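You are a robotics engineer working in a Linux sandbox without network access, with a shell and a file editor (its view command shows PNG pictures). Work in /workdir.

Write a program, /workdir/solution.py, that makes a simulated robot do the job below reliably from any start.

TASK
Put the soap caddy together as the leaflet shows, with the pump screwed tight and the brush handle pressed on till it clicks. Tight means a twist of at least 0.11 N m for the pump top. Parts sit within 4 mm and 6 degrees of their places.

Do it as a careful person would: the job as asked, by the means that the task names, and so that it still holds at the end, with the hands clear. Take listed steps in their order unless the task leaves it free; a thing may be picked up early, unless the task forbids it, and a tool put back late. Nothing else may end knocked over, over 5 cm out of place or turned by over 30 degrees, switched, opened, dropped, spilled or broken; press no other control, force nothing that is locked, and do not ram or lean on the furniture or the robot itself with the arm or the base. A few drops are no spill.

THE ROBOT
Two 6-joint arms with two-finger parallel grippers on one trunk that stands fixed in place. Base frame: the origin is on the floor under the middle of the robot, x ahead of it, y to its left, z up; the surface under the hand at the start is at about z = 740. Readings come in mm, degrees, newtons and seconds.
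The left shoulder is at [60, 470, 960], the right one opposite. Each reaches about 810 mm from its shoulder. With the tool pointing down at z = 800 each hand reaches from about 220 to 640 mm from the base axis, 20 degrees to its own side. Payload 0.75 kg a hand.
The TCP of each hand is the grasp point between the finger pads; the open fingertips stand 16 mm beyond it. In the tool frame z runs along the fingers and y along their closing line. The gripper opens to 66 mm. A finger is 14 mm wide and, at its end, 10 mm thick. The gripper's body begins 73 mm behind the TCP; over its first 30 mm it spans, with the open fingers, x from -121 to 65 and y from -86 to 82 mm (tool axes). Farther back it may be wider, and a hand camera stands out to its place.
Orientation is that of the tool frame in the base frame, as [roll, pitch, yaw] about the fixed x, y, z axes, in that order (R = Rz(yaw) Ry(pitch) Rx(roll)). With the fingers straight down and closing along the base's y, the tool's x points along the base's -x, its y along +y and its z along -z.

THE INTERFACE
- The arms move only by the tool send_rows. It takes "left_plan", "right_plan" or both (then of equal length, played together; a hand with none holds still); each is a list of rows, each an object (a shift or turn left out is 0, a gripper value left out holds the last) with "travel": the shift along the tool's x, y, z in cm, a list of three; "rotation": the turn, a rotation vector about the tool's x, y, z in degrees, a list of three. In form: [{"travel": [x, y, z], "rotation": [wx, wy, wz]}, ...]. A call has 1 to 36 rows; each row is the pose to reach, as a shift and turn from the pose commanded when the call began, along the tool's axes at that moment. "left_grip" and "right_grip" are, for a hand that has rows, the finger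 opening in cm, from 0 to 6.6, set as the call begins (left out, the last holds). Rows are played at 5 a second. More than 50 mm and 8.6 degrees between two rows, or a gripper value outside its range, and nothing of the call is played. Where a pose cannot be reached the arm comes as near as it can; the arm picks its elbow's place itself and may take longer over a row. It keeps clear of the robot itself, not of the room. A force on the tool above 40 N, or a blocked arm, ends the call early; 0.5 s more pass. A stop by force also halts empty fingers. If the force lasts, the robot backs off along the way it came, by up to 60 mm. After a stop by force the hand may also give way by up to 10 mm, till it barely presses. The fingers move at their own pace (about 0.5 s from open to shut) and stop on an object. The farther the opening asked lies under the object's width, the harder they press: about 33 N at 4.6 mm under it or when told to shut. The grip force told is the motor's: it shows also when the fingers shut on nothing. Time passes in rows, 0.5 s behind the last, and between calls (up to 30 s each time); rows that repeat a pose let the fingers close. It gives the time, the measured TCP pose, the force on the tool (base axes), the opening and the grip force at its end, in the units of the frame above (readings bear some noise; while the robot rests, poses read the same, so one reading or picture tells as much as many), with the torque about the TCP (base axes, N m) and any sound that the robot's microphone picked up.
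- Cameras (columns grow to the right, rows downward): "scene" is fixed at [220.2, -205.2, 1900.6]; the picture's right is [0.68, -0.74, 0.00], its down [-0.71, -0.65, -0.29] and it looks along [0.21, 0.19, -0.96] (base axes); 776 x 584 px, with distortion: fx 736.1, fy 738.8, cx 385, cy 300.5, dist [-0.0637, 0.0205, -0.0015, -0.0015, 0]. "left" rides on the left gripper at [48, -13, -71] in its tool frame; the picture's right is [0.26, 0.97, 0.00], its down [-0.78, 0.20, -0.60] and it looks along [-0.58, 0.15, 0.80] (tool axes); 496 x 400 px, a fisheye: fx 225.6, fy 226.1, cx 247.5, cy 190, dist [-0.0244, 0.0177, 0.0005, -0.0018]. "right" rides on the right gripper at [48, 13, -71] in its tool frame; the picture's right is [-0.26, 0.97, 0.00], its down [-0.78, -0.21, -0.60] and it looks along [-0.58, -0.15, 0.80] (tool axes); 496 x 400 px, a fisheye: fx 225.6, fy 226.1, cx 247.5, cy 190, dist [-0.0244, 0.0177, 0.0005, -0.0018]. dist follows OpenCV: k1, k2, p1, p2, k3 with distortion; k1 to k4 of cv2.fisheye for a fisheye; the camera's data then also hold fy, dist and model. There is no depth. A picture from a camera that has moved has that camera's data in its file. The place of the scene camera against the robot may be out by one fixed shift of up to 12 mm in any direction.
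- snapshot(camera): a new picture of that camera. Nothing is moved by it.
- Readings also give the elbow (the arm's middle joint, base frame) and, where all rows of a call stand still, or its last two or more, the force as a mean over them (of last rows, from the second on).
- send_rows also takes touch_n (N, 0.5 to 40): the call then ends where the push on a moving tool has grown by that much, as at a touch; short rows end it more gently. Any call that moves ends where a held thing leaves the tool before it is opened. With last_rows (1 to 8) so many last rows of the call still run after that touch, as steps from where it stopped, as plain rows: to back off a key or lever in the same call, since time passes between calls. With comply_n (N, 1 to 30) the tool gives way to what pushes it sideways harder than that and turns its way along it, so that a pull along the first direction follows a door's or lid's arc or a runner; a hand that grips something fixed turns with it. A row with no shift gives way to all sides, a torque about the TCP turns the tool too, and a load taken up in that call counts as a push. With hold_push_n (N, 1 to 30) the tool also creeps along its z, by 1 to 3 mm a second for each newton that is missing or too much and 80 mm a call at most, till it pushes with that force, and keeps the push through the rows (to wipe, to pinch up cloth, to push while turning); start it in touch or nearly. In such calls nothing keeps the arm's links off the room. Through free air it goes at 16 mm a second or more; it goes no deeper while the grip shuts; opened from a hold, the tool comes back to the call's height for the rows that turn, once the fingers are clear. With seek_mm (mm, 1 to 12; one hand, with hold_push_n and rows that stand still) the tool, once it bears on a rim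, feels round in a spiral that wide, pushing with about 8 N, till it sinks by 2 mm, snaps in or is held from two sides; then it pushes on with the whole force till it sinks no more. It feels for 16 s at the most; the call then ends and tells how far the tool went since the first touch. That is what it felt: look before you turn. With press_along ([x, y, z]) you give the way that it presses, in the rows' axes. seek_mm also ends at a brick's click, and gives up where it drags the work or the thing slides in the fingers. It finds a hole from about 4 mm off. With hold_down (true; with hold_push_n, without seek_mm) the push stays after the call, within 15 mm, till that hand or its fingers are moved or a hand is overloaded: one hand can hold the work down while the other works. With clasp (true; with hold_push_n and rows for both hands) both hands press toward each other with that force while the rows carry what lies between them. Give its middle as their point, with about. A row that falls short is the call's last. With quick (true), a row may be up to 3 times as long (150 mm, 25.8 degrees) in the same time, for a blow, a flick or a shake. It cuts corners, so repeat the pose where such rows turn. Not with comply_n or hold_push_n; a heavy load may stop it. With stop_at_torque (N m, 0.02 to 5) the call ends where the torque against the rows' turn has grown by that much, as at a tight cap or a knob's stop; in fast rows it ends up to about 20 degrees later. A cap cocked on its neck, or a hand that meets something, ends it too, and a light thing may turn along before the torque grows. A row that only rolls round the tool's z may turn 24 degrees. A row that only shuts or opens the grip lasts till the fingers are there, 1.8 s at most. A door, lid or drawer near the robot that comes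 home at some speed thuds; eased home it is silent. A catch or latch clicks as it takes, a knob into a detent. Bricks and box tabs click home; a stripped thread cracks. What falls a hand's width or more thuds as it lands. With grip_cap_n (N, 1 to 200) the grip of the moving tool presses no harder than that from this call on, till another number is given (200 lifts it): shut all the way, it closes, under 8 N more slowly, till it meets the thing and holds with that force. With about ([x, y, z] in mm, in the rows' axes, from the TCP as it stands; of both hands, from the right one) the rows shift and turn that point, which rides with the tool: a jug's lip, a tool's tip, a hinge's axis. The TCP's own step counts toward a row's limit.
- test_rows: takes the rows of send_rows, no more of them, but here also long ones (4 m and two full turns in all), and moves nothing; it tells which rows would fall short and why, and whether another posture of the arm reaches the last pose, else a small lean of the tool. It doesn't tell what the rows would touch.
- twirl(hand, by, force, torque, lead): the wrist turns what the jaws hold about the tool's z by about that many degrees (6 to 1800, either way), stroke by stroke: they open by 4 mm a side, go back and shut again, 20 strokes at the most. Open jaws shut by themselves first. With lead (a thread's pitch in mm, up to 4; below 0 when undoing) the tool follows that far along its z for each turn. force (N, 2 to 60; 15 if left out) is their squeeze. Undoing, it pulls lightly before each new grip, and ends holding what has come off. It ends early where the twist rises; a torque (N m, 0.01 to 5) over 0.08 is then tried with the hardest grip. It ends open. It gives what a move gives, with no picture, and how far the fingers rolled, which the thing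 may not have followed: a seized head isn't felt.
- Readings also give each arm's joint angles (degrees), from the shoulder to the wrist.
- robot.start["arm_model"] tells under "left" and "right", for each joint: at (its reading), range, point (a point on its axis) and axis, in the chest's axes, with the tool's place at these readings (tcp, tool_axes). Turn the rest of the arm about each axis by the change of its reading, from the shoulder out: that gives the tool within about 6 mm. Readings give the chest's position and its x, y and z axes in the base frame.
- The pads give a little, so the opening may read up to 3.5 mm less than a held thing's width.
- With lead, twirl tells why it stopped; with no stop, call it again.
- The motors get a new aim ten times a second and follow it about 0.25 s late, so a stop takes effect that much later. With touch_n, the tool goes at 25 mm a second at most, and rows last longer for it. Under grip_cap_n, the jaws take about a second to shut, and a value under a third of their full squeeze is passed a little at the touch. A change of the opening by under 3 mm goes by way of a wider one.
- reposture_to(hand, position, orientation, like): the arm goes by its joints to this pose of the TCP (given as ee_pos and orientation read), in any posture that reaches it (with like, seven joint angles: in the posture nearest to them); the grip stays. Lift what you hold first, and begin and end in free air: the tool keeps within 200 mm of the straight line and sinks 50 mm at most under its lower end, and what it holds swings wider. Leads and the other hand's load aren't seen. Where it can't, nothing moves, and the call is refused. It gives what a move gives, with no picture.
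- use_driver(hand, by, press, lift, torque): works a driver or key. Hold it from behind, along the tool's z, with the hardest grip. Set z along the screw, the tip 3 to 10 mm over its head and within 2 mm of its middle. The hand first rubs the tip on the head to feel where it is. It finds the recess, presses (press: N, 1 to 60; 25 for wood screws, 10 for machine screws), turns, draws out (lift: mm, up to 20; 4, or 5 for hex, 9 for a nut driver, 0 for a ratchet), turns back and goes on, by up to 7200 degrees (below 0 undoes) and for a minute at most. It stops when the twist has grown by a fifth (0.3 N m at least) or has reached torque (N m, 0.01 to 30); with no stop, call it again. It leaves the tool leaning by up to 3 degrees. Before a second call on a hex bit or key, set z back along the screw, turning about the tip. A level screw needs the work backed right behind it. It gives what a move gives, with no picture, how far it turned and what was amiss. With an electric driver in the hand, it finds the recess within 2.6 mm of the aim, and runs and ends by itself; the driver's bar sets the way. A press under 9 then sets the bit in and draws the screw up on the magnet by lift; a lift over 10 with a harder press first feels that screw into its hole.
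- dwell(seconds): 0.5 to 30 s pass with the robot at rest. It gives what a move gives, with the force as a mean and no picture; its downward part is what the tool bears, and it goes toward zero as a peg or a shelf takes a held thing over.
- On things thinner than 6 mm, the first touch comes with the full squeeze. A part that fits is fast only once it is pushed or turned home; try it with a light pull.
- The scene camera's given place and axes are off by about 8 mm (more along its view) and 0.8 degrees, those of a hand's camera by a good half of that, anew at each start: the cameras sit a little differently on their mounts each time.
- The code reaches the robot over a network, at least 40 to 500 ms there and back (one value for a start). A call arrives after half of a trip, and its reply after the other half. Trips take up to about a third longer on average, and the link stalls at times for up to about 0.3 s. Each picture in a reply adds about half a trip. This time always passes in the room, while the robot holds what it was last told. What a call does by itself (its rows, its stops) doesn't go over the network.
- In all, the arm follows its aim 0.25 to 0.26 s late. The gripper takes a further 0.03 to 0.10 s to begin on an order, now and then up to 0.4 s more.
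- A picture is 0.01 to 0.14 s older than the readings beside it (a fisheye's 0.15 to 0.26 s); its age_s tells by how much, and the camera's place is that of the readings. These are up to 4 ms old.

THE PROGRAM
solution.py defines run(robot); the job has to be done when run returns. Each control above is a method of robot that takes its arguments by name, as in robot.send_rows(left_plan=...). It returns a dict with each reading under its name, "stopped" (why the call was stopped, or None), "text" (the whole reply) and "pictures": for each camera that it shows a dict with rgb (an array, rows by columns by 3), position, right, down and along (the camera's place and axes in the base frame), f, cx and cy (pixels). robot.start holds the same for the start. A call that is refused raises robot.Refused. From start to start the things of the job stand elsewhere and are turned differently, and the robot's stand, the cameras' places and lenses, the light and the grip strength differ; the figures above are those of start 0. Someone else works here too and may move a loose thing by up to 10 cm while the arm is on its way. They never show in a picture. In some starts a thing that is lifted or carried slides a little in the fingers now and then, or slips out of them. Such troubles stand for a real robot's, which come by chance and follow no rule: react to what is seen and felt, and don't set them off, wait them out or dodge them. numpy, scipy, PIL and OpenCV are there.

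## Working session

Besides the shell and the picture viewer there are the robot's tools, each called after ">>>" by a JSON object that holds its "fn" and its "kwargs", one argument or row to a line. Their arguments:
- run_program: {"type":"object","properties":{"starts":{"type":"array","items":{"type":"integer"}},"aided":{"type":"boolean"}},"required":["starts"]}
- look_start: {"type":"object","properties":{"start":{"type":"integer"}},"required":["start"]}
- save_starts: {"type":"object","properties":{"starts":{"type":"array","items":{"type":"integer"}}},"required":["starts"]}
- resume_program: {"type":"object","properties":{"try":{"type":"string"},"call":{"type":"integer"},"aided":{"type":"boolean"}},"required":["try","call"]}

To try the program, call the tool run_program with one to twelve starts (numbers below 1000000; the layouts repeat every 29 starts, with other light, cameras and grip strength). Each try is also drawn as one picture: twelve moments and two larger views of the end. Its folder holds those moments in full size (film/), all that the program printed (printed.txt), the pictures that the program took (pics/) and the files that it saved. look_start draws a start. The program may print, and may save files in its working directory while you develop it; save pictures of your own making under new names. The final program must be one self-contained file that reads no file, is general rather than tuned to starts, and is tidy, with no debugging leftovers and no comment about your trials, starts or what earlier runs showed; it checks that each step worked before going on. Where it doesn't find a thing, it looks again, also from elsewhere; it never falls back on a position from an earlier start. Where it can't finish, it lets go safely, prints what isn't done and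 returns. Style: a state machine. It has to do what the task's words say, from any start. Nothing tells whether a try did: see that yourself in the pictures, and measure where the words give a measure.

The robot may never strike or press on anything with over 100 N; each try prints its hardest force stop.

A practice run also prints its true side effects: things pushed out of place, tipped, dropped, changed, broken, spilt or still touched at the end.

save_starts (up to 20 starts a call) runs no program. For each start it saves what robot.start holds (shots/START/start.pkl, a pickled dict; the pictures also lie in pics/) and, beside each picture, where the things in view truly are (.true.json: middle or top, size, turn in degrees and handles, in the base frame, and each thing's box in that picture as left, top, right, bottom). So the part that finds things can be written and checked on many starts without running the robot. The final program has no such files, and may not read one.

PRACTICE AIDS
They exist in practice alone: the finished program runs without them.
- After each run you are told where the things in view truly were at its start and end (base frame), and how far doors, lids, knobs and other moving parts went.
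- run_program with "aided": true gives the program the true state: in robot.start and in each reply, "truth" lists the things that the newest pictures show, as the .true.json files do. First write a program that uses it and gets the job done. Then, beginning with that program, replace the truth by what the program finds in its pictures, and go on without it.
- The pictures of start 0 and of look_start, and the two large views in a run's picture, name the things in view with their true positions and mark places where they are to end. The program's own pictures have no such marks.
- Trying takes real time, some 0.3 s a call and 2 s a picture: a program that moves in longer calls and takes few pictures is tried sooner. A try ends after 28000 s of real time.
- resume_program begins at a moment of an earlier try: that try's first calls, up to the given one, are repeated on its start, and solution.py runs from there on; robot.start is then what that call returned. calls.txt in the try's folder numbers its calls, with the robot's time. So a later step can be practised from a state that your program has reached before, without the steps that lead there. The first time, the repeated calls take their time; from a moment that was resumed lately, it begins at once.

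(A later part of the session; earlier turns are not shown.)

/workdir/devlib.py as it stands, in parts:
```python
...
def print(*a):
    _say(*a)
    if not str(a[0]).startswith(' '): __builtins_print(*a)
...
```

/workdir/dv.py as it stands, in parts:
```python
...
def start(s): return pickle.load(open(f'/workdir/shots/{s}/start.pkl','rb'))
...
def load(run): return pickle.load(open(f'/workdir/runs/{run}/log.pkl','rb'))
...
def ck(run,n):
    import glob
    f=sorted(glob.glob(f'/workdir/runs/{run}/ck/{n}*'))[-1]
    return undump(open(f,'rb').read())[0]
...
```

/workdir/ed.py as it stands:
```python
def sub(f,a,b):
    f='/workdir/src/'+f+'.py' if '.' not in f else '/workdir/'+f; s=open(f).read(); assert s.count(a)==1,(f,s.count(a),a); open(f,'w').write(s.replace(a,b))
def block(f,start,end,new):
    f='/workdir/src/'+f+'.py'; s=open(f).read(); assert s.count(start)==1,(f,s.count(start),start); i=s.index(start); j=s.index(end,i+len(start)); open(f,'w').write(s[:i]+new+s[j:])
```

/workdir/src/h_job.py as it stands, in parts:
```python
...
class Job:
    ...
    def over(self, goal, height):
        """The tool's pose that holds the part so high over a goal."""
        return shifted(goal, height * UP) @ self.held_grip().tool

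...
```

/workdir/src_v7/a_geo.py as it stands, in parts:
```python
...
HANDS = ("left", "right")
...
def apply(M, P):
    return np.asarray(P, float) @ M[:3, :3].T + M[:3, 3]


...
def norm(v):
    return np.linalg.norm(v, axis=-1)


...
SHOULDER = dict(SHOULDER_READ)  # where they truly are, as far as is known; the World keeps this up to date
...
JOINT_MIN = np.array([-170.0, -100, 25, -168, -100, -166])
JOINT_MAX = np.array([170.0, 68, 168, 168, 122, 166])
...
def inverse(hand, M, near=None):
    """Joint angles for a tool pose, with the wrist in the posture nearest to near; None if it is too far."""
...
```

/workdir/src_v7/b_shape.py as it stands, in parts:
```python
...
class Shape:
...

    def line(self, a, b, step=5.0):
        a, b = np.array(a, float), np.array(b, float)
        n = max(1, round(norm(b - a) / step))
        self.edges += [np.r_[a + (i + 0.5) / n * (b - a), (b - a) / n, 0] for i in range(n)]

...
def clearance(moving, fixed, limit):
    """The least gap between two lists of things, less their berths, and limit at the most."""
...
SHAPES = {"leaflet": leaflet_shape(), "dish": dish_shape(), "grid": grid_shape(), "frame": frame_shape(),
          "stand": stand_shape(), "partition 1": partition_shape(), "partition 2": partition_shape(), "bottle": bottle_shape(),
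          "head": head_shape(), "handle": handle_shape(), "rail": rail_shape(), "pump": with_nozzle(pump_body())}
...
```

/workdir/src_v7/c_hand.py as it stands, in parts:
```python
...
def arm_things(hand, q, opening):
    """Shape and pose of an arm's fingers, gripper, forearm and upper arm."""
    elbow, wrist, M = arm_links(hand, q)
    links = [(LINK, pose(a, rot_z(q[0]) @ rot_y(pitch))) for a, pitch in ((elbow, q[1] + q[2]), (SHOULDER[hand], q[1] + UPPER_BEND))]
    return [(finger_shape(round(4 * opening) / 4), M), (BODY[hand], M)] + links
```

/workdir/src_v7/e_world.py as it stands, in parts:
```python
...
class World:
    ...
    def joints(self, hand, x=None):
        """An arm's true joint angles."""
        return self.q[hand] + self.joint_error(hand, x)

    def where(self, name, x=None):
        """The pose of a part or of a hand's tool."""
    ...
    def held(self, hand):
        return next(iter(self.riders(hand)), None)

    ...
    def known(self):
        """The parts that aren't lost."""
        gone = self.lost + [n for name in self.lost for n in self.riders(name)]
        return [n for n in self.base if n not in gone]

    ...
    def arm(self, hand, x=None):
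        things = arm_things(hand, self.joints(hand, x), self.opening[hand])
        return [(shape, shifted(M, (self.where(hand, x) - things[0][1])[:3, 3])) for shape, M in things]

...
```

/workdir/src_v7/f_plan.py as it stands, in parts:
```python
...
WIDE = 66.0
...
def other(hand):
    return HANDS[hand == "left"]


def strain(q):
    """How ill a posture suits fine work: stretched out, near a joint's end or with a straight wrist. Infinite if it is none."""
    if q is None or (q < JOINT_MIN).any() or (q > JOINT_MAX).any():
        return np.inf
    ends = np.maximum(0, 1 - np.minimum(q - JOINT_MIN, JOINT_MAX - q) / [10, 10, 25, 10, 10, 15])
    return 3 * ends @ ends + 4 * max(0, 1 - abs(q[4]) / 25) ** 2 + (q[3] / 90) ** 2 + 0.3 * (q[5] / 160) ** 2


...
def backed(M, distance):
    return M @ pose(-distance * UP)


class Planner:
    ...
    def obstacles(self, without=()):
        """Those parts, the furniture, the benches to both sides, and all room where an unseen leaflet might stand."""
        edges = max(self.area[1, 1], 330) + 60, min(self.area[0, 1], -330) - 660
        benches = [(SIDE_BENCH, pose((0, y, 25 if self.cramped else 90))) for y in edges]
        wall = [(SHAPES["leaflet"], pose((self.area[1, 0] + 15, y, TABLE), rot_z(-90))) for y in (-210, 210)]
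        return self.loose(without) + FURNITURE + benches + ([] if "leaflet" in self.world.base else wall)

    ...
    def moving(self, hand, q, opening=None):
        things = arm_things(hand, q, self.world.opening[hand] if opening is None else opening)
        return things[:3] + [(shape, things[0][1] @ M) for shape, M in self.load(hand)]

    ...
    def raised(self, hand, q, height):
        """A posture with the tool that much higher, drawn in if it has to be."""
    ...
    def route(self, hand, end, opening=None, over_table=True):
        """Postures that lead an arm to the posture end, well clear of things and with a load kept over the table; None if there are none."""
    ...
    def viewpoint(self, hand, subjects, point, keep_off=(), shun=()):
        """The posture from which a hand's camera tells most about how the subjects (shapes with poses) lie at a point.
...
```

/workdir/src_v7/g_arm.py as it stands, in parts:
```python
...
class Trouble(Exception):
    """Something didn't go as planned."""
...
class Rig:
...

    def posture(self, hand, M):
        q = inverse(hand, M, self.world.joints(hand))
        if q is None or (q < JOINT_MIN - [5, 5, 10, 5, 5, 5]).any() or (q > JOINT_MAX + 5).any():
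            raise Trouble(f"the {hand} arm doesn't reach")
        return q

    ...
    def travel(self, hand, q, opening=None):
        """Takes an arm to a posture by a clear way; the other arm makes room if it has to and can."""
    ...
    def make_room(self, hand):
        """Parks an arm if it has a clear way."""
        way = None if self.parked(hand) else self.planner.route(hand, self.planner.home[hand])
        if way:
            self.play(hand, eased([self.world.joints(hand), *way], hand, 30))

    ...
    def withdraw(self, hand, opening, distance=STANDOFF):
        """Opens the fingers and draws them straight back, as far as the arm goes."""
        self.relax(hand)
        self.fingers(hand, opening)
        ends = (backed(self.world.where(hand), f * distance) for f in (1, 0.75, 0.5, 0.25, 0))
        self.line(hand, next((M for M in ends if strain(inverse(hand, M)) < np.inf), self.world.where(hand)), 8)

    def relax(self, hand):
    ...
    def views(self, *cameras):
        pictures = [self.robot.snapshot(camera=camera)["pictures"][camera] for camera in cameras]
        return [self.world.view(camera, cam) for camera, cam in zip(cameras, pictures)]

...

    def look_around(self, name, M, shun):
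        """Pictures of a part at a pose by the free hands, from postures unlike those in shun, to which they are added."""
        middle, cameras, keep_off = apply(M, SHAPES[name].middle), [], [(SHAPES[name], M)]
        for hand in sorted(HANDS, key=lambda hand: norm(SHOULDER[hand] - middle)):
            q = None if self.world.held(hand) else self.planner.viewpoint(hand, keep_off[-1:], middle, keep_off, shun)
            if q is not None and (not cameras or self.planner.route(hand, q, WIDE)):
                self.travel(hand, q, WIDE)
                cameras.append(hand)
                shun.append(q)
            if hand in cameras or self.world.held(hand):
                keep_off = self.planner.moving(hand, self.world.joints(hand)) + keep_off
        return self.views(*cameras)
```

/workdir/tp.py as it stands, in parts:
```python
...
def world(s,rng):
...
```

```bash
cd /workdir; sed -n 290,540p src/f_plan.py
```

```text
            if clearance(things, fixed, 15) >= 15 and clearance(things, keep_off, 10) >= 10:
                return q
        return None

    @staticmethod
    def information(eye, things, shape, M, point):
        """What the edges of a shape that are in sight tell about its shift at a point and its turn."""
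        points, stretches, _ = shape.samples(apply(inv(M), eye[:3, 3]))
        step = len(points) // 60 + 1
        points, stretches = apply(M, points[::step]), stretches[::step] @ M[:3, :3].T * step
        far, rays = norm(points - eye[:3, 3]), unit(points - eye[:3, 3])
        local = rays @ eye[:3, :3]
        seen = (local[:, 2] > 0.55) & (np.abs(local[:, 1]) < 0.7) & (cast_all(things, eye[:3, 3], rays)[0] > far - 1.5)
        across = np.cross(stretches, rays)[seen]
        rates = np.c_[unit(across), np.radians(np.cross(points[seen] - point, unit(across)))]
        return (rates.T * norm(across) * (150 / far[seen]) ** 3) @ rates / 10 + np.eye(6) / 4


class Leg(NamedTuple):
    """A move of a part in one grip. With a grip of no width the part is dragged."""

    cost: float
    hand: str
    grip: Grip
    place: Place
    then: object = None  # the leg of the other hand, which takes the part over in the air


class Moves:
    """Finds the cheapest way to bring a part to its place: in one grip, from hand to hand, or by a spot on the table."""

    def __init__(self, planner, name, failed):
        """failed are legs that led to trouble; grips like theirs cost more."""
        world = planner.world
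        self.planner, self.world, self.name, self.shape, self.failed = planner, world, name, SHAPES[name], failed
        self.others, self.obstacles = (things([name] + world.riders(name)) for things in (planner.loose, planner.obstacles))
        self.source, self.memo = Place(None, world.where(name), (planner.rise(name) - HOVER,)), {}
        self.ends = [Place(None, planner.goal(PLACES[name].turned(a)), PLACES[name].gates, (a,)) for a in PLACES[name].turns]
        self.holder = world.holder[name] if world.holder[name] in HANDS else None
        self.all = self.legs(GRIPS[name] + SHALLOW_GRIPS.get(name, []) * planner.cramped)
        self.first = self.all
        if self.holder:
            width = world.opening[self.holder]
            grip = Grip(inv(self.source.seat) @ world.where(self.holder), width, min(WIDE, width + 12), 0)
            self.first = [Leg(0, self.holder, grip, self.source)]

    def legs(self, grips):
        return [Leg(g.cost + self.shyness(hand, g), hand, g, self.source) for hand in HANDS for g in grips]

    def shyness(self, hand, grip):
        return 1.5 * sum(leg.hand == hand and np.abs((leg.grip.tool - grip.tool) * [50, 50, 50, 1]).max() < 15 for leg in self.failed)

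    # -- costs

    def remembered(self, function, leg, place):
        if place is self.source and self.holder:
            return 0.0
        M, lift = place.seat @ leg.grip.tool, max(RISE, place.entry + HOVER)
        key = function.__name__, leg.hand, lift, leg.grip.width, (np.round(M[:3] * [50, 50, 50, 1]) + 0.0).tobytes()
        if key not in self.memo:
            self.memo[key] = function(leg, M, lift, place)
        return self.memo[key]

    def reach(self, leg, place):
        """The cost of the postures that grip the part at a place, come and go there, and rise from there."""
        def reach(leg, M, lift, _):
            cost = 0.5 * (1 + M[2, 2]) + strain(inverse(leg.hand, M)) if M[2, 2] < 0.2 else np.inf
            if cost < np.inf and strain(inverse(leg.hand, backed(M, STANDOFF))) < np.inf:
                return cost + 0.3 * strain(inverse(leg.hand, shifted(M, (lift + 6) * UP)))
            return np.inf

        return self.remembered(reach, leg, place)

    def room(self, leg, place):
        """The cost of how near those postures come to things."""
        def room(leg, M, lift, place):
            least, grip = 10, leg.grip
            for N, lifted in [(backed(M, d), False) for d in (0, 15, STANDOFF)] + [(shifted(M, f * lift * UP), True) for f in (0, 0.5, 1)]:
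                q = inverse(leg.hand, N)
                if q is None:
                    return np.inf
                things = arm_things(leg.hand, q, grip.width if lifted else grip.opening)[:3]
                things[0] = things[0][0], shifted(N, 3 * UP)  # the fingertips may touch what the part stands on
                least = clearance(things, self.obstacles, least)
                if not lifted and not (leg.hand == self.holder and leg.grip is self.first[0].grip):
                    least = clearance([(finger_shape(grip.opening), N), things[1]], [(self.shape, place.seat)], least - 2) + 2
                if least < 1:
                    return np.inf
            return 4 / least - 0.4

        return self.remembered(room, leg, place)

    def ranked(self, legs, *also):
        """The legs that can be done, the cheapest first, with the costs at their places and at those other places."""
        heap = [(leg.cost + sum(self.reach(leg, p) for p in (*also, leg.place)), i, False) for i, leg in enumerate(legs)]
        heapq.heapify(heap)
        while heap and heap[0][0] < np.inf:
            cost, i, whole = heapq.heappop(heap)
            if whole:
                yield legs[i]._replace(cost=cost)
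                continue
            for place in (*also, legs[i].place):
                cost += self.room(legs[i], place) if cost < np.inf else 0
            heapq.heappush(heap, (cost, i, True))

    def cheapest(self, legs, count):
        """For each hand the cheapest so many of the legs that differ in their grips."""
        found = {}
        for hand in HANDS:
            goal = len(found) + count
            for leg in self.ranked([leg for leg in legs if leg.hand == hand]):
                found.setdefault((hand, id(leg.grip)), leg)
                if len(found) == goal:
                    break
        return list(found.values())

    def to_ends(self, legs):
        return [leg._replace(place=end) for leg in legs for end in self.ends]

    def true_end(self, leg):
        return leg._replace(place=PLACES[self.name].turned(*leg.place.turns))

    # -- ways

    def direct(self):
        legs = [leg for leg in self.first if self.reach(leg, self.source) < np.inf]
        if self.holder:
            legs = [leg._replace(cost=2 * self.shyness(leg.hand, leg.grip)) for leg in legs]
        leg = next(self.ranked(self.to_ends(legs), self.source), None)
        return leg and self.true_end(leg)

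    def handover(self):
        """The first leg of a way from hand to hand, at the cost of both."""
        takes = self.cheapest(self.first, 120)
        gives = self.cheapest(self.to_ends([leg for leg in self.all if leg.grip.tool[2, 2] < 0.2 and leg.hand != self.holder]), 120)
        if not takes or not gives:
            return None
        A, B = (np.array([leg.grip.tool for leg in legs]) for legs in (takes, gives))
        apart = (A[:, :3, 2] @ B[:, :3, 2].T < 0.45) & (norm((A @ [0, 0, 8, 1])[:, None] - B @ [0, 0, 8, 1]) > 17)
        pairs = sorted((takes[i].cost + gives[j].cost, i, j) for i, j in zip(*np.nonzero(apart)) if takes[i].hand != gives[j].hand)
        fitting = []
        for cost, i, j in pairs[:1500]:
            a, b = ([(shape, backed(leg.grip.tool, d)) for d in (0, 25) for shape in (finger_shape(leg.grip.opening), BODY[leg.hand])]
                    for leg in (takes[i], gives[j]))
            gap = clearance(a[:2], b[:2], 15)
            gap = min(clearance(a[:2], b[2:], gap), clearance(a[2:], b[:2], gap)) if gap > 5 else gap
            if gap > 5:
                fitting.append((cost + 15 / gap - 1, takes[i], gives[j]))
            if len(fitting) == 25:
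                break
        meetings = [(cost + extra + self.reach(a, spot) + self.reach(b, spot), a, b, spot)
                    for cost, a, b in sorted(fitting, key=lambda f: f[0])[:10] for extra, spot in self.meeting_spots(a, b)]
        best = None
        for cost, a, b, spot in sorted(meetings, key=lambda m: m[0])[:300]:
            if cost < (best.cost if best else np.inf) and clearance([(self.shape, spot.seat)], self.obstacles, 25) >= 25:
                cost += 3 * (self.room(a, spot) + self.room(b, spot))
                if cost < (best.cost if best else np.inf):
                    best = Leg(cost, a.hand, a.grip, spot, self.true_end(b))
        return best

    def meeting_spots(self, a, b):
        """Places low over the table where two grips come from their arms' own sides, each with the cost of its height."""
        left, right = (leg.grip.tool[:3, 2] for leg in sorted((a, b), key=lambda leg: leg.hand))
        across, ahead = unit(right - left), unit(right + left + 1e-3)
        ahead = unit(ahead - across * (ahead @ across))
        random, low, high = self.world.random, *self.planner.area
        for _ in range(100):
            R = from_vector(random.normal(0, 18, 3)) @ rot_y(random.uniform(110, 190)) @ np.array([np.cross(across, ahead), across, ahead])
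            middle = random.uniform((low[0] + 70, -120, TABLE + 50), (low[0] + 260, 120, TABLE + 220))
            yield (middle[2] - TABLE - 50) / 120, Place(None, pose(middle - R @ self.shape.middle, R))

    def by_table(self, takes, rest, seats):
        """The cheapest of the takes with a seat on the table as its end, at the cost of both legs."""
        gives = self.cheapest(self.to_ends(self.from_above(self.all, rest)), 25)
        ways = []
        for seat in itertools.islice(seats, 300 if takes and gives else 0):
            spot = Place(None, seat)
            ways.append((sum(min(leg.cost + self.reach(leg, spot) for leg in legs) for legs in (takes, gives)), spot))
        best = None
        for cost, spot in sorted(ways, key=lambda w: w[0])[:25]:
            if cost < (best.cost if best else np.inf):
                first, second = (next(self.ranked([leg._replace(place=spot) for leg in legs]), None) for legs in (takes, gives))
                if first and second and (not best or first.cost + second.cost < best.cost):
                    best = first._replace(cost=first.cost + second.cost)
        return best

    @staticmethod
    def from_above(legs, rest):
        """The legs whose grips suit a part that lies on the table in that way."""
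        return [leg for leg in legs if (rest @ leg.grip.tool)[2, 2] < -0.4
                and apply(rest @ leg.grip.tool, finger_shape(leg.grip.opening).corners)[:, 2].min() > -2]

    def within(self, seat, gap):
        corners = apply(seat, self.shape.corners)[:, :2]
        return (corners > self.planner.area[0]).all() and (corners < self.planner.area[1]).all() \
            and clearance([(self.shape, seat)], self.others, gap) >= gap

    def free_seats(self, rest):
        """Places on the table with room around them; a part that can roll is kept well away from the edges."""
        random, area = self.world.random, self.planner.area + np.array([[100, 70], [0, -70]]) * (PLACES[self.name].turns == ROUND)
        seats = (resting(self.name, rest, random.uniform(*area), random.uniform(0, 360)) for _ in range(4000))
        return (seat for seat in seats if self.within(seat, 25))

    def detour(self):
        """A leg that sets the part down on a free spot."""
        legs = [self.by_table(self.cheapest(self.from_above(self.first, rest), 25), rest, self.free_seats(rest)) for rest in RESTS[self.name][0]]
        return min(filter(None, legs), key=lambda leg: leg.cost, default=None)

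    def aside(self):
        """A leg that just sets the held part down in easy reach: as it rests best or, failing that, as low as the grip allows."""
        leaning = [pose(R=rot_y(lean) @ DOWN @ self.first[0].grip.tool[:3, :3].T) for lean in both_ways(65, 5)]
        leaning = [shifted(M, -apply(M, self.shape.corners)[:, 2].min() * UP) for M in leaning]
        for rest in (*RESTS[self.name][0], *sorted(leaning, key=lambda M: apply(M, self.shape.middle)[2])):
            legs = [leg._replace(place=Place(None, seat), cost=norm(seat[:3, 3] - SHOULDER[self.holder]) / 100)
                    for leg in self.from_above(self.first, rest) for seat in itertools.islice(self.free_seats(rest), 100)]
            for leg in self.ranked(legs):
                return leg
        return None

    def drag(self):
        """A leg that slides a flat part over the table, with the fingertips on top of it."""
        M, random = self.source.seat, self.world.random
        corners, middle = apply(M, self.shape.corners), apply(M, self.shape.middle)
        if self.holder or corners[:, 2].max() > TABLE + 11:
            return None
        top = corners[np.argsort(corners[:, 2])[-4:]]
        points = [top.mean(0) + f * (corner - top.mean(0)) for corner in top for f in (0.2, 0.5, 0.7)]
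        grips = [g._replace(tool=inv(M) @ g.tool) for point, a, lean in itertools.product(points, range(0, 360, 20), (-60, -45, -30, 30, 45, 60))
                 for g in pinches(point + 7.3 * abs(np.sin(np.radians(lean))) * UP, rot_z(a) @ Y, -UP, 0, 0, [lean], 0, 4)]

        def seats():
            for shift, turn in zip(random.uniform(-120, 120, (1500, 2)), random.uniform(-50, 50, 1500)):
                way = [shifted(*spun(M, middle, [f * turn]), [*(f * shift), 0]) for f in (1, 0.7, 0.4, 0.15)]
                if all(self.within(N, gap) for N, gap in zip(way, (15, 10, 6, 2))):
                    yield way[0]

        return self.by_table(self.cheapest(self.legs(grips), 25), shifted(M, -np.r_[M[:2, 3], TABLE]), seats())

    def best(self, toll):
        """The first leg of the cheapest way, or None; a second leg costs toll more."""
        best = self.direct()
        for way, extra in ((self.detour, toll), (self.handover, toll), (self.drag, toll + 4)):
            if not best or best.cost > extra + 1.5:
                leg = way()
                if leg and (not best or leg.cost + extra < best.cost):
                    best = leg._replace(cost=leg.cost + extra)
        return best
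```

```bash
cd /workdir; grep -v -E '^    arrive|^   look' runs/045_start206/trace.txt | cut -c1-180 | head -60; cat dv.py; sed -n 1,178p src/a_geo.py | grep -n -E 'JOINT_MIN|JOINT_MAX|def ' 
```

```text
0 survey None t=0 real=0
3 calibrate None t=8 real=136
17 choose None t=84 real=213
18 approach pump t=84 real=218 right cost 3.7 z [ 0.9  0.2 -0.3] at [-10.7  -2.9  41. ] w 5 to bottle False
24 grip pump t=97 real=235
  width 3.7 of 5 [ 0.1 -0.6  0.2 -0.1 -0.2  0.1]
27 lift pump t=104 real=240
   adopt pump [0.71] [0. 0. 0. 0. 0. 0.]
   adopt pump [0.7, 0.84, 0.79, 0.92, 0.52] [-16.6  -3.7   7.4  -8.   41.5  -0. ]
  slid [-16.9  -3.8   7.5  -8.1  41.7  -0.1] sunk 5.0 24.24896983807748
The pump has slid to the fingertips.
29 put_back pump t=106 real=248
In put_back: the right arm doesn't reach
29 recover pump t=106 real=248
32 choose pump t=114 real=258
32 carry pump t=114 real=265
In carry: the right arm stopped: stopped in row 21 (right hand): the held thing left the tool; the commanded pose is now the measured one
33 recover pump t=128 real=283
37 choose pump t=134 real=288
37 seek pump t=134 real=288
   adopt pump [0.93, 0.94, 0.79, 0.78, 0.77, 0.85, 0.93, 0.93] [ 2.6 -0.2  0.7 -0.2 -2.6  3.1]
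43 choose pump t=165 real=342
44 approach pump t=165 real=355 left cost 3.0 z [ 0.8  0.5 -0.3] at [-9.6 -5.6 41. ] w 5 to bottle False
51 grip pump t=202 real=383
  width 3.7 of 5 [ 1.6  0.1 -0.1  0.   0.4 -0. ]
54 lift pump t=210 real=389
   adopt pump [0.6] [0. 0. 0. 0. 0. 0.]
   adopt pump [0.6, 0.82, 0.49, 0.47, 0.48] [-13.3  -8.2   4.5 -15.4  24.7   0.3]
  slid [-12.7  -7.8   5.9 -15.1  24.3   0.3] sunk 7.913028032292182 24.19044663229491
The pump has slid to the fingertips.
56 put_back pump t=212 real=398
57 release pump t=221 real=411
In release: the left arm doesn't reach
60 recover pump t=225 real=416
In recover: the left arm doesn't reach
63 recover pump t=228 real=419
In recover: the left arm doesn't reach
66 recover pump t=232 real=423
In recover: the left arm doesn't reach
69 recover pump t=236 real=428
In recover: the left arm doesn't reach
72 recover pump t=240 real=432
In recover: the left arm doesn't reach
75 recover pump t=244 real=435
In recover: the left arm doesn't reach
78 recover pump t=248 real=439
In recover: the left arm doesn't reach
81 recover pump t=251 real=443
In recover: the left arm doesn't reach
84 recover pump t=255 real=446
In recover: the left arm doesn't reach
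87 recover pump t=259 real=450
In recover: the left arm doesn't reach
90 recover pump t=263 real=454
In recover: the left arm doesn't reach
93 recover pump t=266 real=458
In recover: the left arm doesn't reach
96 recover pump t=270 real=462
In recover: the left arm doesn't reach
99 recover pump t=274 real=465
import sys,pickle,json,time
sys.path.insert(0,'/workdir/src')
from b_shape import *
np.set_printoptions(precision=2,suppress=True,linewidth=200)
NAME={'bamboo grid':'grid','brush handle':'handle','brush head':'head','caddy frame':'frame','cloth rail':'rail','drip dish':'dish','parts stand':'stand','pump top':'pump','soap bottle':'bottle','bamboo partition':'partition'}
def campose(p): return pose(p['position'],Rotation.from_matrix(np.array([p['right'],p['down'],p['along']]).T).as_matrix())
def things(s):
    seen={}
    for c in ['scene','left','right']:
        for t in json.load(open(f'/workdir/shots/{s}/pics/000_{c}.true.json'))['things']:
            if t['name'] in NAME and 'size' in t: seen[(t['name'],tuple(t['centre']))]=t
    return list(seen.values())
def start(s): return pickle.load(open(f'/workdir/shots/{s}/start.pkl','rb'))
from h_job import *
def read_q(r,h):
    q=np.array(r[h+'_joint angles'])[[0,1,3,4,5,6]]*JOINT_SIGN[h]
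    p=inverse(h,pose(r[h+'_ee_pos'],Rotation.from_euler('xyz',r[h+'_orientation'],degrees=True).as_matrix()),q)
    return p if p is not None and np.abs(p-q).max()<.5 else q
def feed(w,r):
    for h in HANDS: w.read(h,read_q(r,h),r[h+'_gripper_width'])
def overlay(w,view,names,f=2,crop=None):
    im=cv2.resize(view.cam['rgb'][...,::-1],None,fx=f,fy=f,interpolation=cv2.INTER_CUBIC)
    for n in names:
        e=w.edges(view,n,w.x,3)
        if not e.count: continue
        ok=e.support(np.zeros(6),.6).max(-1)>.25
        for u,m,k in zip((e.uv+.5)*f-.5,e.normal,ok):
            t=np.array([m[1],-m[0]])*1.5; cv2.line(im,tuple(np.round((u-t)*16).astype(int)),tuple(np.round((u+t)*16).astype(int)),(255,255,0) if k else (255,0,255),1,cv2.LINE_AA,4)
    if crop is not None: im=im[int(crop[1]*f):int(crop[3]*f),int(crop[0]*f):int(crop[2]*f)]
    return im
def tile(ims,nc,out='v/a.png'):
    H=max(i.shape[0] for i in ims); W=max(i.shape[1] for i in ims)
    ims=[cv2.copyMakeBorder(i,0,H-i.shape[0],0,W-i.shape[1],cv2.BORDER_CONSTANT) for i in ims]
    while len(ims)%nc: ims.append(ims[0]*0)
    cv2.imwrite('/workdir/'+out,np.vstack([np.hstack(ims[i:i+nc]) for i in range(0,len(ims),nc)]))
def load(run): return pickle.load(open(f'/workdir/runs/{run}/log.pkl','rb'))
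Plan=Leg
def rp(r,h): return pose(r[h+'_ee_pos'],Rotation.from_euler('xyz',r[h+'_orientation'],degrees=True).as_matrix())
SPOTS=[np.array([x,y]) for x in(330,510,690) for y in(-340,-170,0,170,340)]
def truth_err(w,truth):
    o={}
    for t in truth or []:
        n=NAME.get(t['name'])
        if n=='partition' and 'size' in t:
            c=[m for m in('partition 1','partition 2') if m in w.base]
            if c: n=min(c,key=lambda m:norm(apply(w.where(m),SHAPES[m].middle)-t['centre']))
        if n in w.base and 'size' in t: o[n]=apply(w.where(n),SHAPES[n].middle)-t['centre']
    return o
import io
class _U(pickle.Unpickler):
    def persistent_load(s,n):
        if n.startswith('view:'): v=View.__new__(View); v.__dict__=_U(open(n[5:],'rb')).load(); return v
        return globals().get(n)
def undump(b):
    o=_U(io.BytesIO(b)).load()
    for w in (o,getattr(o[0],'world',None) if isinstance(o,tuple) else None):
        if isinstance(w,World): w.x=w.x
    return o
def ck(run,n):
    import glob
    f=sorted(glob.glob(f'/workdir/runs/{run}/ck/{n}*'))[-1]
    return undump(open(f,'rb').read())[0]
def picfile(run,L,n):
    import glob
    ns=[e['n'] for e in L if e['name']=='snapshot']; k=ns.index(n)-len(ns)
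    return [f for f in sorted(glob.glob(f'/workdir/runs/{run}/pics/*.png')) if '/000_' not in f][k]
def viewof(run,L,n,when='after'):
    e=[e for e in L if e['n']==n][0]; c=e['k']['camera']; cam=dict(e['r']['pictures'][c]); cam['rgb']=cv2.imread(picfile(run,L,n))[...,::-1].copy()
    w=undump(e[when]); return w,w.view(c,cam)
27:def rot(axis, angle):
35:def rot_x(angle):
39:def rot_y(angle):
43:def rot_z(angle):
47:def from_vector(w):
51:def to_vector(R):
55:def pose(p=(0, 0, 0), R=I3):
61:def inv(M):
65:def apply(M, P):
69:def nudge(d):
74:def between(A, B):
80:def shifted(M, v):
84:def norm(v):
88:def unit(v):
92:def angle_of(a, b):
96:def heading(v):
100:def both_ways(limit, step):
104:def wrapped(angle, period=360):
108:def aligning(a, b):
113:def project(cam, P):
136:JOINT_MIN = np.array([-170.0, -100, 25, -168, -100, -166])
137:JOINT_MAX = np.array([170.0, 68, 168, 168, 122, 166])
140:def arm_links(hand, q):
150:def forward(hand, q):
154:def inverse(hand, M, near=None):
171:def jacobian(hand, q, point):
```

```bash
cd /workdir; grep -v -E '^    arrive|^   look' runs/044_start189/trace.txt | cut -c1-180 | tail -100 | head -30; sed -n 85,178p src/a_geo.py
```

```text
In inspect: the left arm has no clear way
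557 recover rail t=1490 real=2905
558 choose rail t=1495 real=2909
558 inspect rail t=1495 real=2909
In inspect: the left arm has no clear way
558 recover rail t=1495 real=2912
559 choose rail t=1500 real=2916
559 inspect rail t=1500 real=2916
In inspect: the left arm has no clear way
559 recover rail t=1500 real=2919
560 choose rail t=1505 real=2924
560 inspect rail t=1505 real=2924
In inspect: the left arm has no clear way
560 recover rail t=1505 real=2928
561 choose rail t=1510 real=2932
561 inspect rail t=1510 real=2932
In inspect: the left arm has no clear way
561 recover rail t=1510 real=2935
562 choose rail t=1515 real=2940
562 inspect rail t=1515 real=2940
In inspect: the left arm has no clear way
562 recover rail t=1515 real=2943
563 choose rail t=1520 real=2947
563 inspect rail t=1520 real=2947
In inspect: the left arm has no clear way
563 recover rail t=1520 real=2949
564 choose rail t=1524 real=2953
564 inspect rail t=1524 real=2953
In inspect: the left arm has no clear way
564 recover rail t=1524 real=2956
    return np.linalg.norm(v, axis=-1)


def unit(v):
    return v / (norm(v)[..., None] + 1e-12)


def angle_of(a, b):
    return np.degrees(np.arccos(np.clip(unit(a) @ unit(b), -1, 1)))


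def heading(v):
    return np.degrees(np.arctan2(v[1], v[0]))


def both_ways(limit, step):
    return np.arange(-limit, limit + 1, step)


def wrapped(angle, period=360):
    return (angle + period / 2) % period - period / 2


def aligning(a, b):
    """The shortest rotation that takes direction a to direction b."""
    return from_vector(unit(np.cross(a, b)) * angle_of(a, b))


def project(cam, P):
    """Pixels of points given in the camera's frame."""
    x, y, z, k = P[..., 0], P[..., 1], P[..., 2], cam["dist"]
    if cam["model"] == "fisheye":
        r = np.hypot(x, y) + 1e-9
        t = np.arctan2(r, z)
        s = t * (1 + t**2 * (k[0] + t**2 * (k[1] + t**2 * (k[2] + t**2 * k[3])))) / r
        u, v = x * s, y * s
    else:
        x, y = x / z, y / z
        r2 = x * x + y * y
        s = 1 + r2 * (k[0] + r2 * (k[1] + r2 * k[4]))
        u = x * s + 2 * k[2] * x * y + k[3] * (r2 + 2 * x * x)
        v = y * s + k[2] * (r2 + 2 * y * y) + 2 * k[3] * x * y
    return np.stack([cam["f"] * u + cam["cx"], cam["fy"] * v + cam["cy"]], -1)


# ---------------------------------------------------------------- the arms' kinematics

SHOULDER_READ = {"left": np.array([60.0, 470.0, 960.0]), "right": np.array([60.0, -470.0, 960.0])}  # as the readings have them
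SHOULDER = dict(SHOULDER_READ)  # where they truly are, as far as is known; the World keeps this up to date
JOINT_SIGN = {"left": np.array([-1.0, 1, 1, -1, 1, -1]), "right": np.ones(6)}
UPPER, UPPER_BEND, FOREARM, HAND = 305.85, 11.227, 300.0, 199.7
JOINT_MIN = np.array([-170.0, -100, 25, -168, -100, -166])
JOINT_MAX = np.array([170.0, 68, 168, 168, 122, 166])


def arm_links(hand, q):
    """The elbow, the wrist and the tool's pose at joint angles q."""
    base = rot_z(q[0])
    fore = base @ rot_y(q[1] + q[2])
    R = fore @ rot_z(q[3]) @ rot_y(q[4]) @ rot_z(q[5])
    elbow = SHOULDER[hand] + UPPER * (base @ rot_y(q[1] + UPPER_BEND))[:, 2]
    wrist = elbow + FOREARM * fore[:, 2]
    return elbow, wrist, pose(wrist + HAND * R[:, 2], R)


def forward(hand, q):
    return arm_links(hand, q)[2]


def inverse(hand, M, near=None):
    """Joint angles for a tool pose, with the wrist in the posture nearest to near; None if it is too far."""
    w = M[:3, 3] - HAND * M[:3, 2] - SHOULDER[hand]
    d = norm(w)
    if not 40 < d < UPPER + FOREARM - 0.01:
        return None
    bend = np.degrees(np.arccos((d * d - UPPER**2 - FOREARM**2) / (2 * UPPER * FOREARM)))
    lift = np.degrees(np.arccos((UPPER**2 + d * d - FOREARM**2) / (2 * UPPER * d)))
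    q = [heading(w), np.degrees(np.arccos(w[2] / d)) - lift - UPPER_BEND, bend + UPPER_BEND]
    W = (rot_z(q[0]) @ rot_y(q[1] + q[2])).T @ M[:3, :3]
    wrist = np.array([heading(W[:, 2]), np.degrees(np.arccos(np.clip(W[2, 2], -1, 1))), heading(W[2] * [-1, 1, 0])])
    options = wrist, wrapped(wrist * [1, -1, 1] + [180, 0, 180])
    if near is None:
        return np.r_[q, options[int(abs(wrist[0]) > 90)]]
    return np.r_[q, min((near[3:] + wrapped(v - near[3:]) for v in options), key=lambda v: norm(v - near[3:]))]


def jacobian(hand, q, point):
    """The shift of a point that rides with the tool, and the tool's turn, for a degree of each joint (base axes)."""
    elbow, wrist, M = arm_links(hand, q)
    across, fore = rot_z(q[0])[:, 1], rot_z(q[0]) @ rot_y(q[1] + q[2]) @ rot_z(q[3])
    axes = np.array([UP, across, across, fore[:, 2], fore[:, 1], M[:3, 2]])
    pivots = np.array([SHOULDER[hand], SHOULDER[hand], elbow, wrist, wrist, wrist])
    return np.c_[np.radians(np.cross(axes, point - pivots)), axes].T
```

```bash
cd /workdir; export OMP_NUM_THREADS=1 OPENBLAS_NUM_THREADS=1; cat > t40.py <<'E'
from dv import *
j=ck('045_start206','060_recover'); w=j.world; p=j.planner
print('q',w.joints('left'),w.q['left'],'cmd',j.rig.command['left'])
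M=w.where('left'); print(M)
for d in (0,10,20,40,55): print(d,inverse('left',backed(M,d),w.joints('left')), inverse('left',backed(M,d)))
j=ck('045_start206','029_recover'); w=j.world; p=j.planner
print('q',w.joints('right')); M=j.over(j.origin,0); print(M, inverse('right',M,w.joints('right')))
j=ck('044_start189','554_inspect'); w=j.world; p=j.planner
for h in HANDS:
    print(h,w.joints(h),p.home[h],w.where(h)[:3,3],w.where(h)[:3,2],w.opening[h])
    fixed=p.obstacles()+p.moving(other(h),w.joints(other(h)))+w.arm(other(h))[3:]
    for op in (w.opening[h],WIDE):
        th=arm_things(h,w.joints(h),op)[:3]
        print(op,[[round(float(clearance([t],[f],30)),1) for f in fixed] for t in th])
    print(p.route(h,p.home[h]))
E
python t40.py; grep -v -E '^    arrive|^   look' runs/044_start189/trace.txt | cut -c1-180 | tail -122 | head -22
```

```text
q [ -28.4    47.83   72.9   -18.16   65.22 -171.94] [ -29.18   47.88   72.82  -15.84   64.42 -170.83] cmd [ -29.02   46.04   72.27  -16.23   64.75 -170.78]
[[  0.87  -0.44  -0.21 479.39]
 [ -0.48  -0.85  -0.21 182.96]
 [ -0.08   0.28  -0.96 774.25]
 [  0.     0.     0.     1.  ]]
0 [ -28.4    47.83   72.9   -18.16   65.22 -171.94] [ -28.4    47.83   72.9   -18.16   65.22 -171.94]
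10 [ -28.09   46.96   72.54  -17.94   66.48 -172.08] [ -28.09   46.96   72.54  -17.94   66.48 -172.08]
20 [ -27.78   46.13   72.1   -17.74   67.76 -172.22] [ -27.78   46.13   72.1   -17.74   67.76 -172.22]
40 [ -27.16   44.59   71.02  -17.36   70.43 -172.51] [ -27.16   44.59   71.02  -17.36   70.43 -172.51]
55 [ -26.7    43.55   70.    -17.1    72.52 -172.73] [ -26.7    43.55   70.    -17.1    72.52 -172.73]
q [18.13 55.65 55.75 24.38 41.92 88.94]
[[   0.07    0.92    0.38  662.14]
 [   0.95    0.05   -0.31 -200.01]
 [  -0.31    0.39   -0.87  777.44]
 [   0.      0.      0.      1.  ]] None
left [-30.68  37.56  96.89 -67.75  65.84  23.45] [  0.   -20.35 126.27   0.    74.08   0.  ] [366.7   96.65 842.85] [-0.39 -0.75 -0.53] 65.8
65.8 [[30.0, 23.0, 25.6, 30.0, 30.0, 30.0, 30.0, 26.0, 30.0, 30.0, 7.6, 30.0, 30.0, 30.0, 30.0, 30.0, 30.0, 30.0, 30.0, 30.0], [30.0, 30.0, 30.0, 30.0, 30.0, 30.0, 30.0, 30.0, 30.0, 30.0, 30.0, 30.0, 30.0, 30.0, 30.0, 30.0, 30.0, 30.0, 30.0, 30.0], [30.0, 30.0, 30.0, 30.0, 30.0, 30.0, 30.0, 30.0, 30.0, 30.0, 30.0, 30.0, 30.0, 30.0, 30.0, 30.0, 30.0, 30.0, 30.0, 30.0]]
66.0 [[30.0, 22.9, 25.6, 30.0, 30.0, 30.0, 30.0, 26.0, 30.0, 30.0, 7.6, 30.0, 30.0, 30.0, 30.0, 30.0, 30.0, 30.0, 30.0, 30.0], [30.0, 30.0, 30.0, 30.0, 30.0, 30.0, 30.0, 30.0, 30.0, 30.0, 30.0, 30.0, 30.0, 30.0, 30.0, 30.0, 30.0, 30.0, 30.0, 30.0], [30.0, 30.0, 30.0, 30.0, 30.0, 30.0, 30.0, 30.0, 30.0, 30.0, 30.0, 30.0, 30.0, 30.0, 30.0, 30.0, 30.0, 30.0, 30.0, 30.0]]
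None
right [ 68.81  24.84  83.47 -31.41  60.1  -16.05] [  0.   -20.35 126.27   0.    74.08   0.  ] [323.4  -27.67 938.58] [ 0.51  0.06 -0.86] 30.1
30.1 [[30.0, 30.0, 30.0, 30.0, 30.0, 30.0, 30.0, 30.0, 30.0, 30.0, 30.0, 30.0, 30.0, 30.0, 30.0, 30.0, 30.0, 30.0, 30.0, 30.0], [30.0, 30.0, 30.0, 30.0, 30.0, 30.0, 30.0, 30.0, 30.0, 30.0, 30.0, 30.0, 30.0, 30.0, 30.0, 30.0, 30.0, 30.0, 30.0, 30.0], [30.0, 30.0, 30.0, 30.0, 30.0, 30.0, 30.0, 30.0, 30.0, 30.0, 30.0, 30.0, 30.0, 30.0, 30.0, 30.0, 30.0, 30.0, 30.0, 30.0]]
66.0 [[30.0, 30.0, 30.0, 30.0, 30.0, 30.0, 30.0, 30.0, 30.0, 30.0, 30.0, 30.0, 30.0, 30.0, 30.0, 30.0, 30.0, 30.0, 30.0, 30.0], [30.0, 30.0, 30.0, 30.0, 30.0, 30.0, 30.0, 30.0, 30.0, 30.0, 30.0, 30.0, 30.0, 30.0, 30.0, 30.0, 30.0, 30.0, 30.0, 30.0], [30.0, 30.0, 30.0, 30.0, 30.0, 30.0, 30.0, 30.0, 30.0, 30.0, 30.0, 30.0, 30.0, 30.0, 30.0, 30.0, 30.0, 30.0, 30.0, 30.0]]
[array([  0.  , -20.35, 126.27,   0.  ,  74.08,   0.  ])]
530 carry rail t=1404 real=2734
532 watch rail t=1419 real=2760
533 insert rail t=1436 real=2797
  hover [ 1.5  1.4 31.4 -0.1  0.2 -0.3] [0.3 0.2 0.2 0.1 0.1 0.1]
  settled [-0.   0.  28.3 -0.1  0.  -0. ]
  lowered 12.0 [-0.2  0.2 11.4 -0.1  0.   0.1]
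  lowered 0.0 [ 0.2  0.1  0.9  0.1  0.2 -0.1]
545 press rail t=1460 real=2842
  pressed [ 0.3  0.1  0.  -0.3  0.3  0.2] [-0.3, 0.2, 12.3] 1
548 release rail t=1462 real=2853
552 check rail t=1471 real=2870
  placed rail [ 0.2  0.  -0.  -0.1  0.3  0.1]
554 choose rail t=1471 real=2876
554 inspect rail t=1471 real=2876
In inspect: the left arm has no clear way
555 recover rail t=1483 real=2891
556 choose rail t=1485 real=2894
556 inspect rail t=1485 real=2894
In inspect: the left arm has no clear way
556 recover rail t=1485 real=2897
557 choose rail t=1490 real=2901
557 inspect rail t=1490 real=2901
```

```bash
cd /workdir; export OMP_NUM_THREADS=1 OPENBLAS_NUM_THREADS=1; cat > t41.py <<'E'
from dv import *
j=ck('044_start189','557_inspect'); w=j.world; p=j.planner
print(w.known())
h='left'
print(w.joints(h),w.joints('right'))
fixed=p.obstacles()+p.moving(other(h),w.joints(other(h)))+w.arm(other(h))[3:]
for n in w.known(): print(n,w.where(n)[:3,3], round(float(clearance(arm_things(h,w.joints(h),WIDE)[:3],[(SHAPES[n],w.where(n))],50)),1))
for hh in (0,10,20,30,50,70,120,180):
    q=p.raised(h,w.joints(h),hh); print(hh,q,[round(float(clearance(arm_things(h,q,WIDE)[:3],[f],30)),1) for f in fixed])
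for d in (10,20,40,60,80):
    q=inverse(h,backed(w.where(h),d),w.joints(h)); print('b',d,q,[round(float(clearance(arm_things(h,q,WIDE)[:3],[f],30)),1) for f in fixed])
E
python t41.py; python - <<'E'
import pickle
s=pickle.load(open('/workdir/shots/0/start.pkl','rb'))
for h in ('left','right'): print([j['range'] for j in s['arm_model'][h]['joints']] if 'joints' in s['arm_model'][h] else s['arm_model'][h])
E
```

```text
['leaflet', 'dish', 'frame', 'grid', 'stand', 'partition 1', 'partition 2', 'bottle', 'handle', 'head', 'rail', 'pump']
[-30.72  37.6   96.91 -67.74  65.85  23.54] [ -0.21 -20.23 125.76  -0.33  74.59   0.09]
leaflet [631.51 -53.18 744.16] 50.0
dish [316.81  -3.58 739.75] 22.6
frame [303.26  -4.54 757.49] 25.2
grid [304.66  -4.69 750.07] 40.2
stand [ 547.44 -253.7   740.06] 50.0
partition 1 [298.42  36.36 757.5 ] 32.0
partition 2 [308.41 -45.35 757.28] 50.0
bottle [295.94  65.08 758.36] 25.6
handle [311.22 -74.6  789.79] 50.0
head [311.23 -74.6  757.57] 50.0
rail [353.63   0.97 750.04] 7.1
pump [295.79  64.91 796.12] 35.8
0 [-30.72  37.6   96.91 -67.74  65.85  23.54] [30.0, 22.6, 25.2, 30.0, 30.0, 30.0, 30.0, 25.6, 30.0, 30.0, 7.1, 30.0, 30.0, 30.0, 30.0, 30.0, 30.0, 30.0, 30.0, 30.0]
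10 [-30.72  36.3   96.94 -67.22  66.34  22.24] [30.0, 30.0, 26.0, 30.0, 30.0, 30.0, 30.0, 27.3, 30.0, 30.0, 3.6, 30.0, 30.0, 30.0, 30.0, 30.0, 30.0, 30.0, 30.0, 30.0]
20 [-30.72  35.03  96.9  -66.7   66.85  20.93] [30.0, 30.0, 26.2, 30.0, 30.0, 30.0, 30.0, 28.5, 30.0, 30.0, 3.3, 30.0, 30.0, 30.0, 30.0, 30.0, 30.0, 30.0, 30.0, 30.0]
30 [-30.72  33.79  96.8  -66.18  67.39  19.6 ] [30.0, 30.0, 28.8, 30.0, 30.0, 30.0, 30.0, 30.0, 30.0, 30.0, 5.0, 30.0, 30.0, 30.0, 30.0, 30.0, 30.0, 30.0, 30.0, 30.0]
50 [-30.72  31.41  96.41 -65.16  68.53  16.88] [30.0, 30.0, 30.0, 30.0, 30.0, 30.0, 30.0, 30.0, 30.0, 30.0, 16.3, 30.0, 30.0, 30.0, 30.0, 30.0, 30.0, 30.0, 30.0, 30.0]
70 [-30.72  29.18  95.77 -64.17  69.75  14.1 ] [30.0, 30.0, 30.0, 30.0, 30.0, 30.0, 30.0, 30.0, 30.0, 30.0, 17.9, 30.0, 30.0, 30.0, 30.0, 30.0, 30.0, 30.0, 30.0, 30.0]
120 [-30.72  24.3   93.06 -61.9   73.2    6.97] [30.0, 30.0, 30.0, 30.0, 30.0, 30.0, 30.0, 30.0, 30.0, 30.0, 30.0, 30.0, 30.0, 30.0, 30.0, 30.0, 30.0, 30.0, 30.0, 30.0]
180 [-30.72  19.92  87.68 -59.71  77.97  -1.82] [30.0, 30.0, 30.0, 30.0, 30.0, 30.0, 30.0, 30.0, 30.0, 30.0, 30.0, 30.0, 30.0, 30.0, 30.0, 30.0, 30.0, 30.0, 30.0, 30.0]
b 10 [-29.63  36.85  97.05 -66.86  66.81  23.24] [30.0, 30.0, 28.6, 30.0, 30.0, 30.0, 30.0, 29.8, 30.0, 30.0, 9.0, 30.0, 30.0, 30.0, 30.0, 30.0, 30.0, 30.0, 30.0, 30.0]
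b 20 [-28.54  36.12  97.12 -65.99  67.79  22.94] [30.0, 30.0, 30.0, 30.0, 30.0, 30.0, 30.0, 30.0, 30.0, 30.0, 9.8, 30.0, 30.0, 30.0, 30.0, 30.0, 30.0, 30.0, 30.0, 30.0]
b 40 [-26.35  34.76  97.08 -64.29  69.84  22.3 ] [30.0, 30.0, 30.0, 30.0, 30.0, 30.0, 30.0, 30.0, 30.0, 30.0, 19.8, 30.0, 30.0, 30.0, 30.0, 30.0, 30.0, 30.0, 30.0, 30.0]
b 60 [-24.17  33.54  96.79 -62.64  71.99  21.64] [30.0, 30.0, 30.0, 30.0, 30.0, 30.0, 30.0, 30.0, 30.0, 30.0, 30.0, 30.0, 30.0, 30.0, 30.0, 30.0, 30.0, 30.0, 30.0, 30.0]
b 80 [-21.99  32.44  96.25 -61.06  74.24  20.96] [30.0, 30.0, 30.0, 30.0, 30.0, 30.0, 30.0, 30.0, 30.0, 30.0, 30.0, 30.0, 30.0, 30.0, 30.0, 30.0, 30.0, 30.0, 30.0, 30.0]
{'at': [51.84, 15.94, 0.0, 73.49, 0.03, 91.52, 51.64], 'range': [[-175.0, 175.0], [-104.0, 70.0], [0.0, 0.0], [2.0, 178.0], [-175.0, 175.0], [-105.0, 126.0], [-175.0, 175.0]], 'point': [[60.0, 470.0, -48.1], [60.0, 470.0, 0.0], [60.0, 470.0, 0.0], [146.3, 360.2, 272.1], [269.9, 203.0, 274.1], [331.6, 124.3, 275.1], [330.5, 125.7, 170.4]], 'axis': [[0.0, 0.0, -1.0], [0.7863, 0.6179, 0.0], [0.0, 0.0, 0.0], [0.7863, 0.6179, 0.0], [-0.6179, 0.7862, -0.0099], [0.7863, 0.6179, -0.0005], [0.0106, -0.0127, 0.9999]], 'slides': [False, False, False, False, False, False, False], 'tcp': [329.6, 126.9, 75.4], 'tool_axes': [[-0.9999, 0.0026, 0.0098], [0.0027, 0.9999, 0.0127], [-0.0098, 0.0127, -0.9999]]}
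{'at': [-42.81, 1.78, 0.0, 89.37, -0.2, 90.47, -42.71], 'range': [[-175.0, 175.0], [-104.0, 70.0], [0.0, 0.0], [2.0, 178.0], [-175.0, 175.0], [-105.0, 126.0], [-175.0, 175.0]], 'point': [[60.0, -470.0, -48.0], [60.0, -470.0, 0.0], [60.0, -470.0, 0.0], [110.5, -516.8, 298.0], [257.2, -652.7, 294.0], [330.5, -720.6, 291.9], [328.1, -718.9, 187.2]], 'axis': [[0.0, 0.0, 1.0], [0.6796, 0.7336, 0.0], [0.0, 0.0, 0.0], [0.6796, 0.7336, 0.0], [0.7334, -0.6795, -0.0202], [0.6796, 0.7336, -0.0034], [-0.0231, 0.0167, -0.9996]], 'slides': [False, False, False, False, False, False, False], 'tcp': [326.0, -717.3, 92.3], 'tool_axes': [[-0.9997, 0.0024, 0.0224], [0.0028, 0.9999, 0.0167], [-0.0223, 0.0167, -0.9996]]}
```

```bash
cd /workdir; export OMP_NUM_THREADS=1 OPENBLAS_NUM_THREADS=1; cat > e1.py <<'E'
from ed import *
block('g_arm','    def posture(self, hand, M):','    def line(self',
'''    def within_reach(self, hand, M):
        """The posture for a pose, or None if a joint would have to go to its very end, and farther than it is."""
        now = self.world.joints(hand)
        q = inverse(hand, M, now)
        low, high = np.minimum(JOINT_MIN - [5, 5, 10, 5, 5, 5], now - 1.5), np.maximum(JOINT_MAX + 5, now + 1.5)
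        return None if q is None or (q < low).any() or (q > high).any() else q

    def posture(self, hand, M):
        q = self.within_reach(hand, M)
        if q is None:
            raise Trouble(f"the {hand} arm doesn't reach")
        return q

''')
sub('g_arm','''        ends = (backed(self.world.where(hand), f * distance) for f in (1, 0.75, 0.5, 0.25, 0))
        self.line(hand, next((M for M in ends if strain(inverse(hand, M)) < np.inf), self.world.where(hand)), 8)
''','''        ends = [backed(self.world.where(hand), f * distance) for f in (1, 0.75, 0.5, 0.25)]
        ends = [M for M in ends if strain(inverse(hand, M)) < np.inf] + ends
        for M in ends:
            if self.within_reach(hand, M) is not None:
                return self.line(hand, M, 8)
''')
block('g_arm','    def look_around(self',None,
'''    def take_viewpoint(self, hand, subjects, point, keep_off, shun):
        """Takes a hand to the best viewpoint that it has a clear way to, and adds it to shun. Gives whether there was one."""
        for _ in range(3):
            q = self.planner.viewpoint(hand, subjects, point, keep_off, shun)
            if q is None:
                break
            shun.append(q)
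            if self.planner.route(hand, q, WIDE):
                self.travel(hand, q, WIDE)
                return True
        return False

    def look_around(self, name, M, shun):
        """Pictures of a part at a pose by the free hands, from postures unlike those in shun."""
        middle, cameras, keep_off = apply(M, SHAPES[name].middle), [], [(SHAPES[name], M)]
        free = [hand for hand in sorted(HANDS, key=lambda hand: norm(SHOULDER[hand] - middle)) if not self.world.held(hand)]
        for hand in HANDS:
            if hand not in free:
                keep_off = self.planner.moving(hand, self.world.joints(hand)) + keep_off
        for hand in free[1:]:
            self.make_room(hand)
        for hand in free:
            if self.take_viewpoint(hand, keep_off[-1:], middle, keep_off, shun):
                cameras.append(hand)
                keep_off = self.planner.moving(hand, self.world.joints(hand)) + keep_off
        return self.views(*cameras)
''') if False else None
E
cat ed.py
```

```text
def sub(f,a,b):
    f='/workdir/src/'+f+'.py' if '.' not in f else '/workdir/'+f; s=open(f).read(); assert s.count(a)==1,(f,s.count(a),a); open(f,'w').write(s.replace(a,b))
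def block(f,start,end,new):
    f='/workdir/src/'+f+'.py'; s=open(f).read(); assert s.count(start)==1,(f,s.count(start),start); i=s.index(start); j=s.index(end,i+len(start)); open(f,'w').write(s[:i]+new+s[j:])
```

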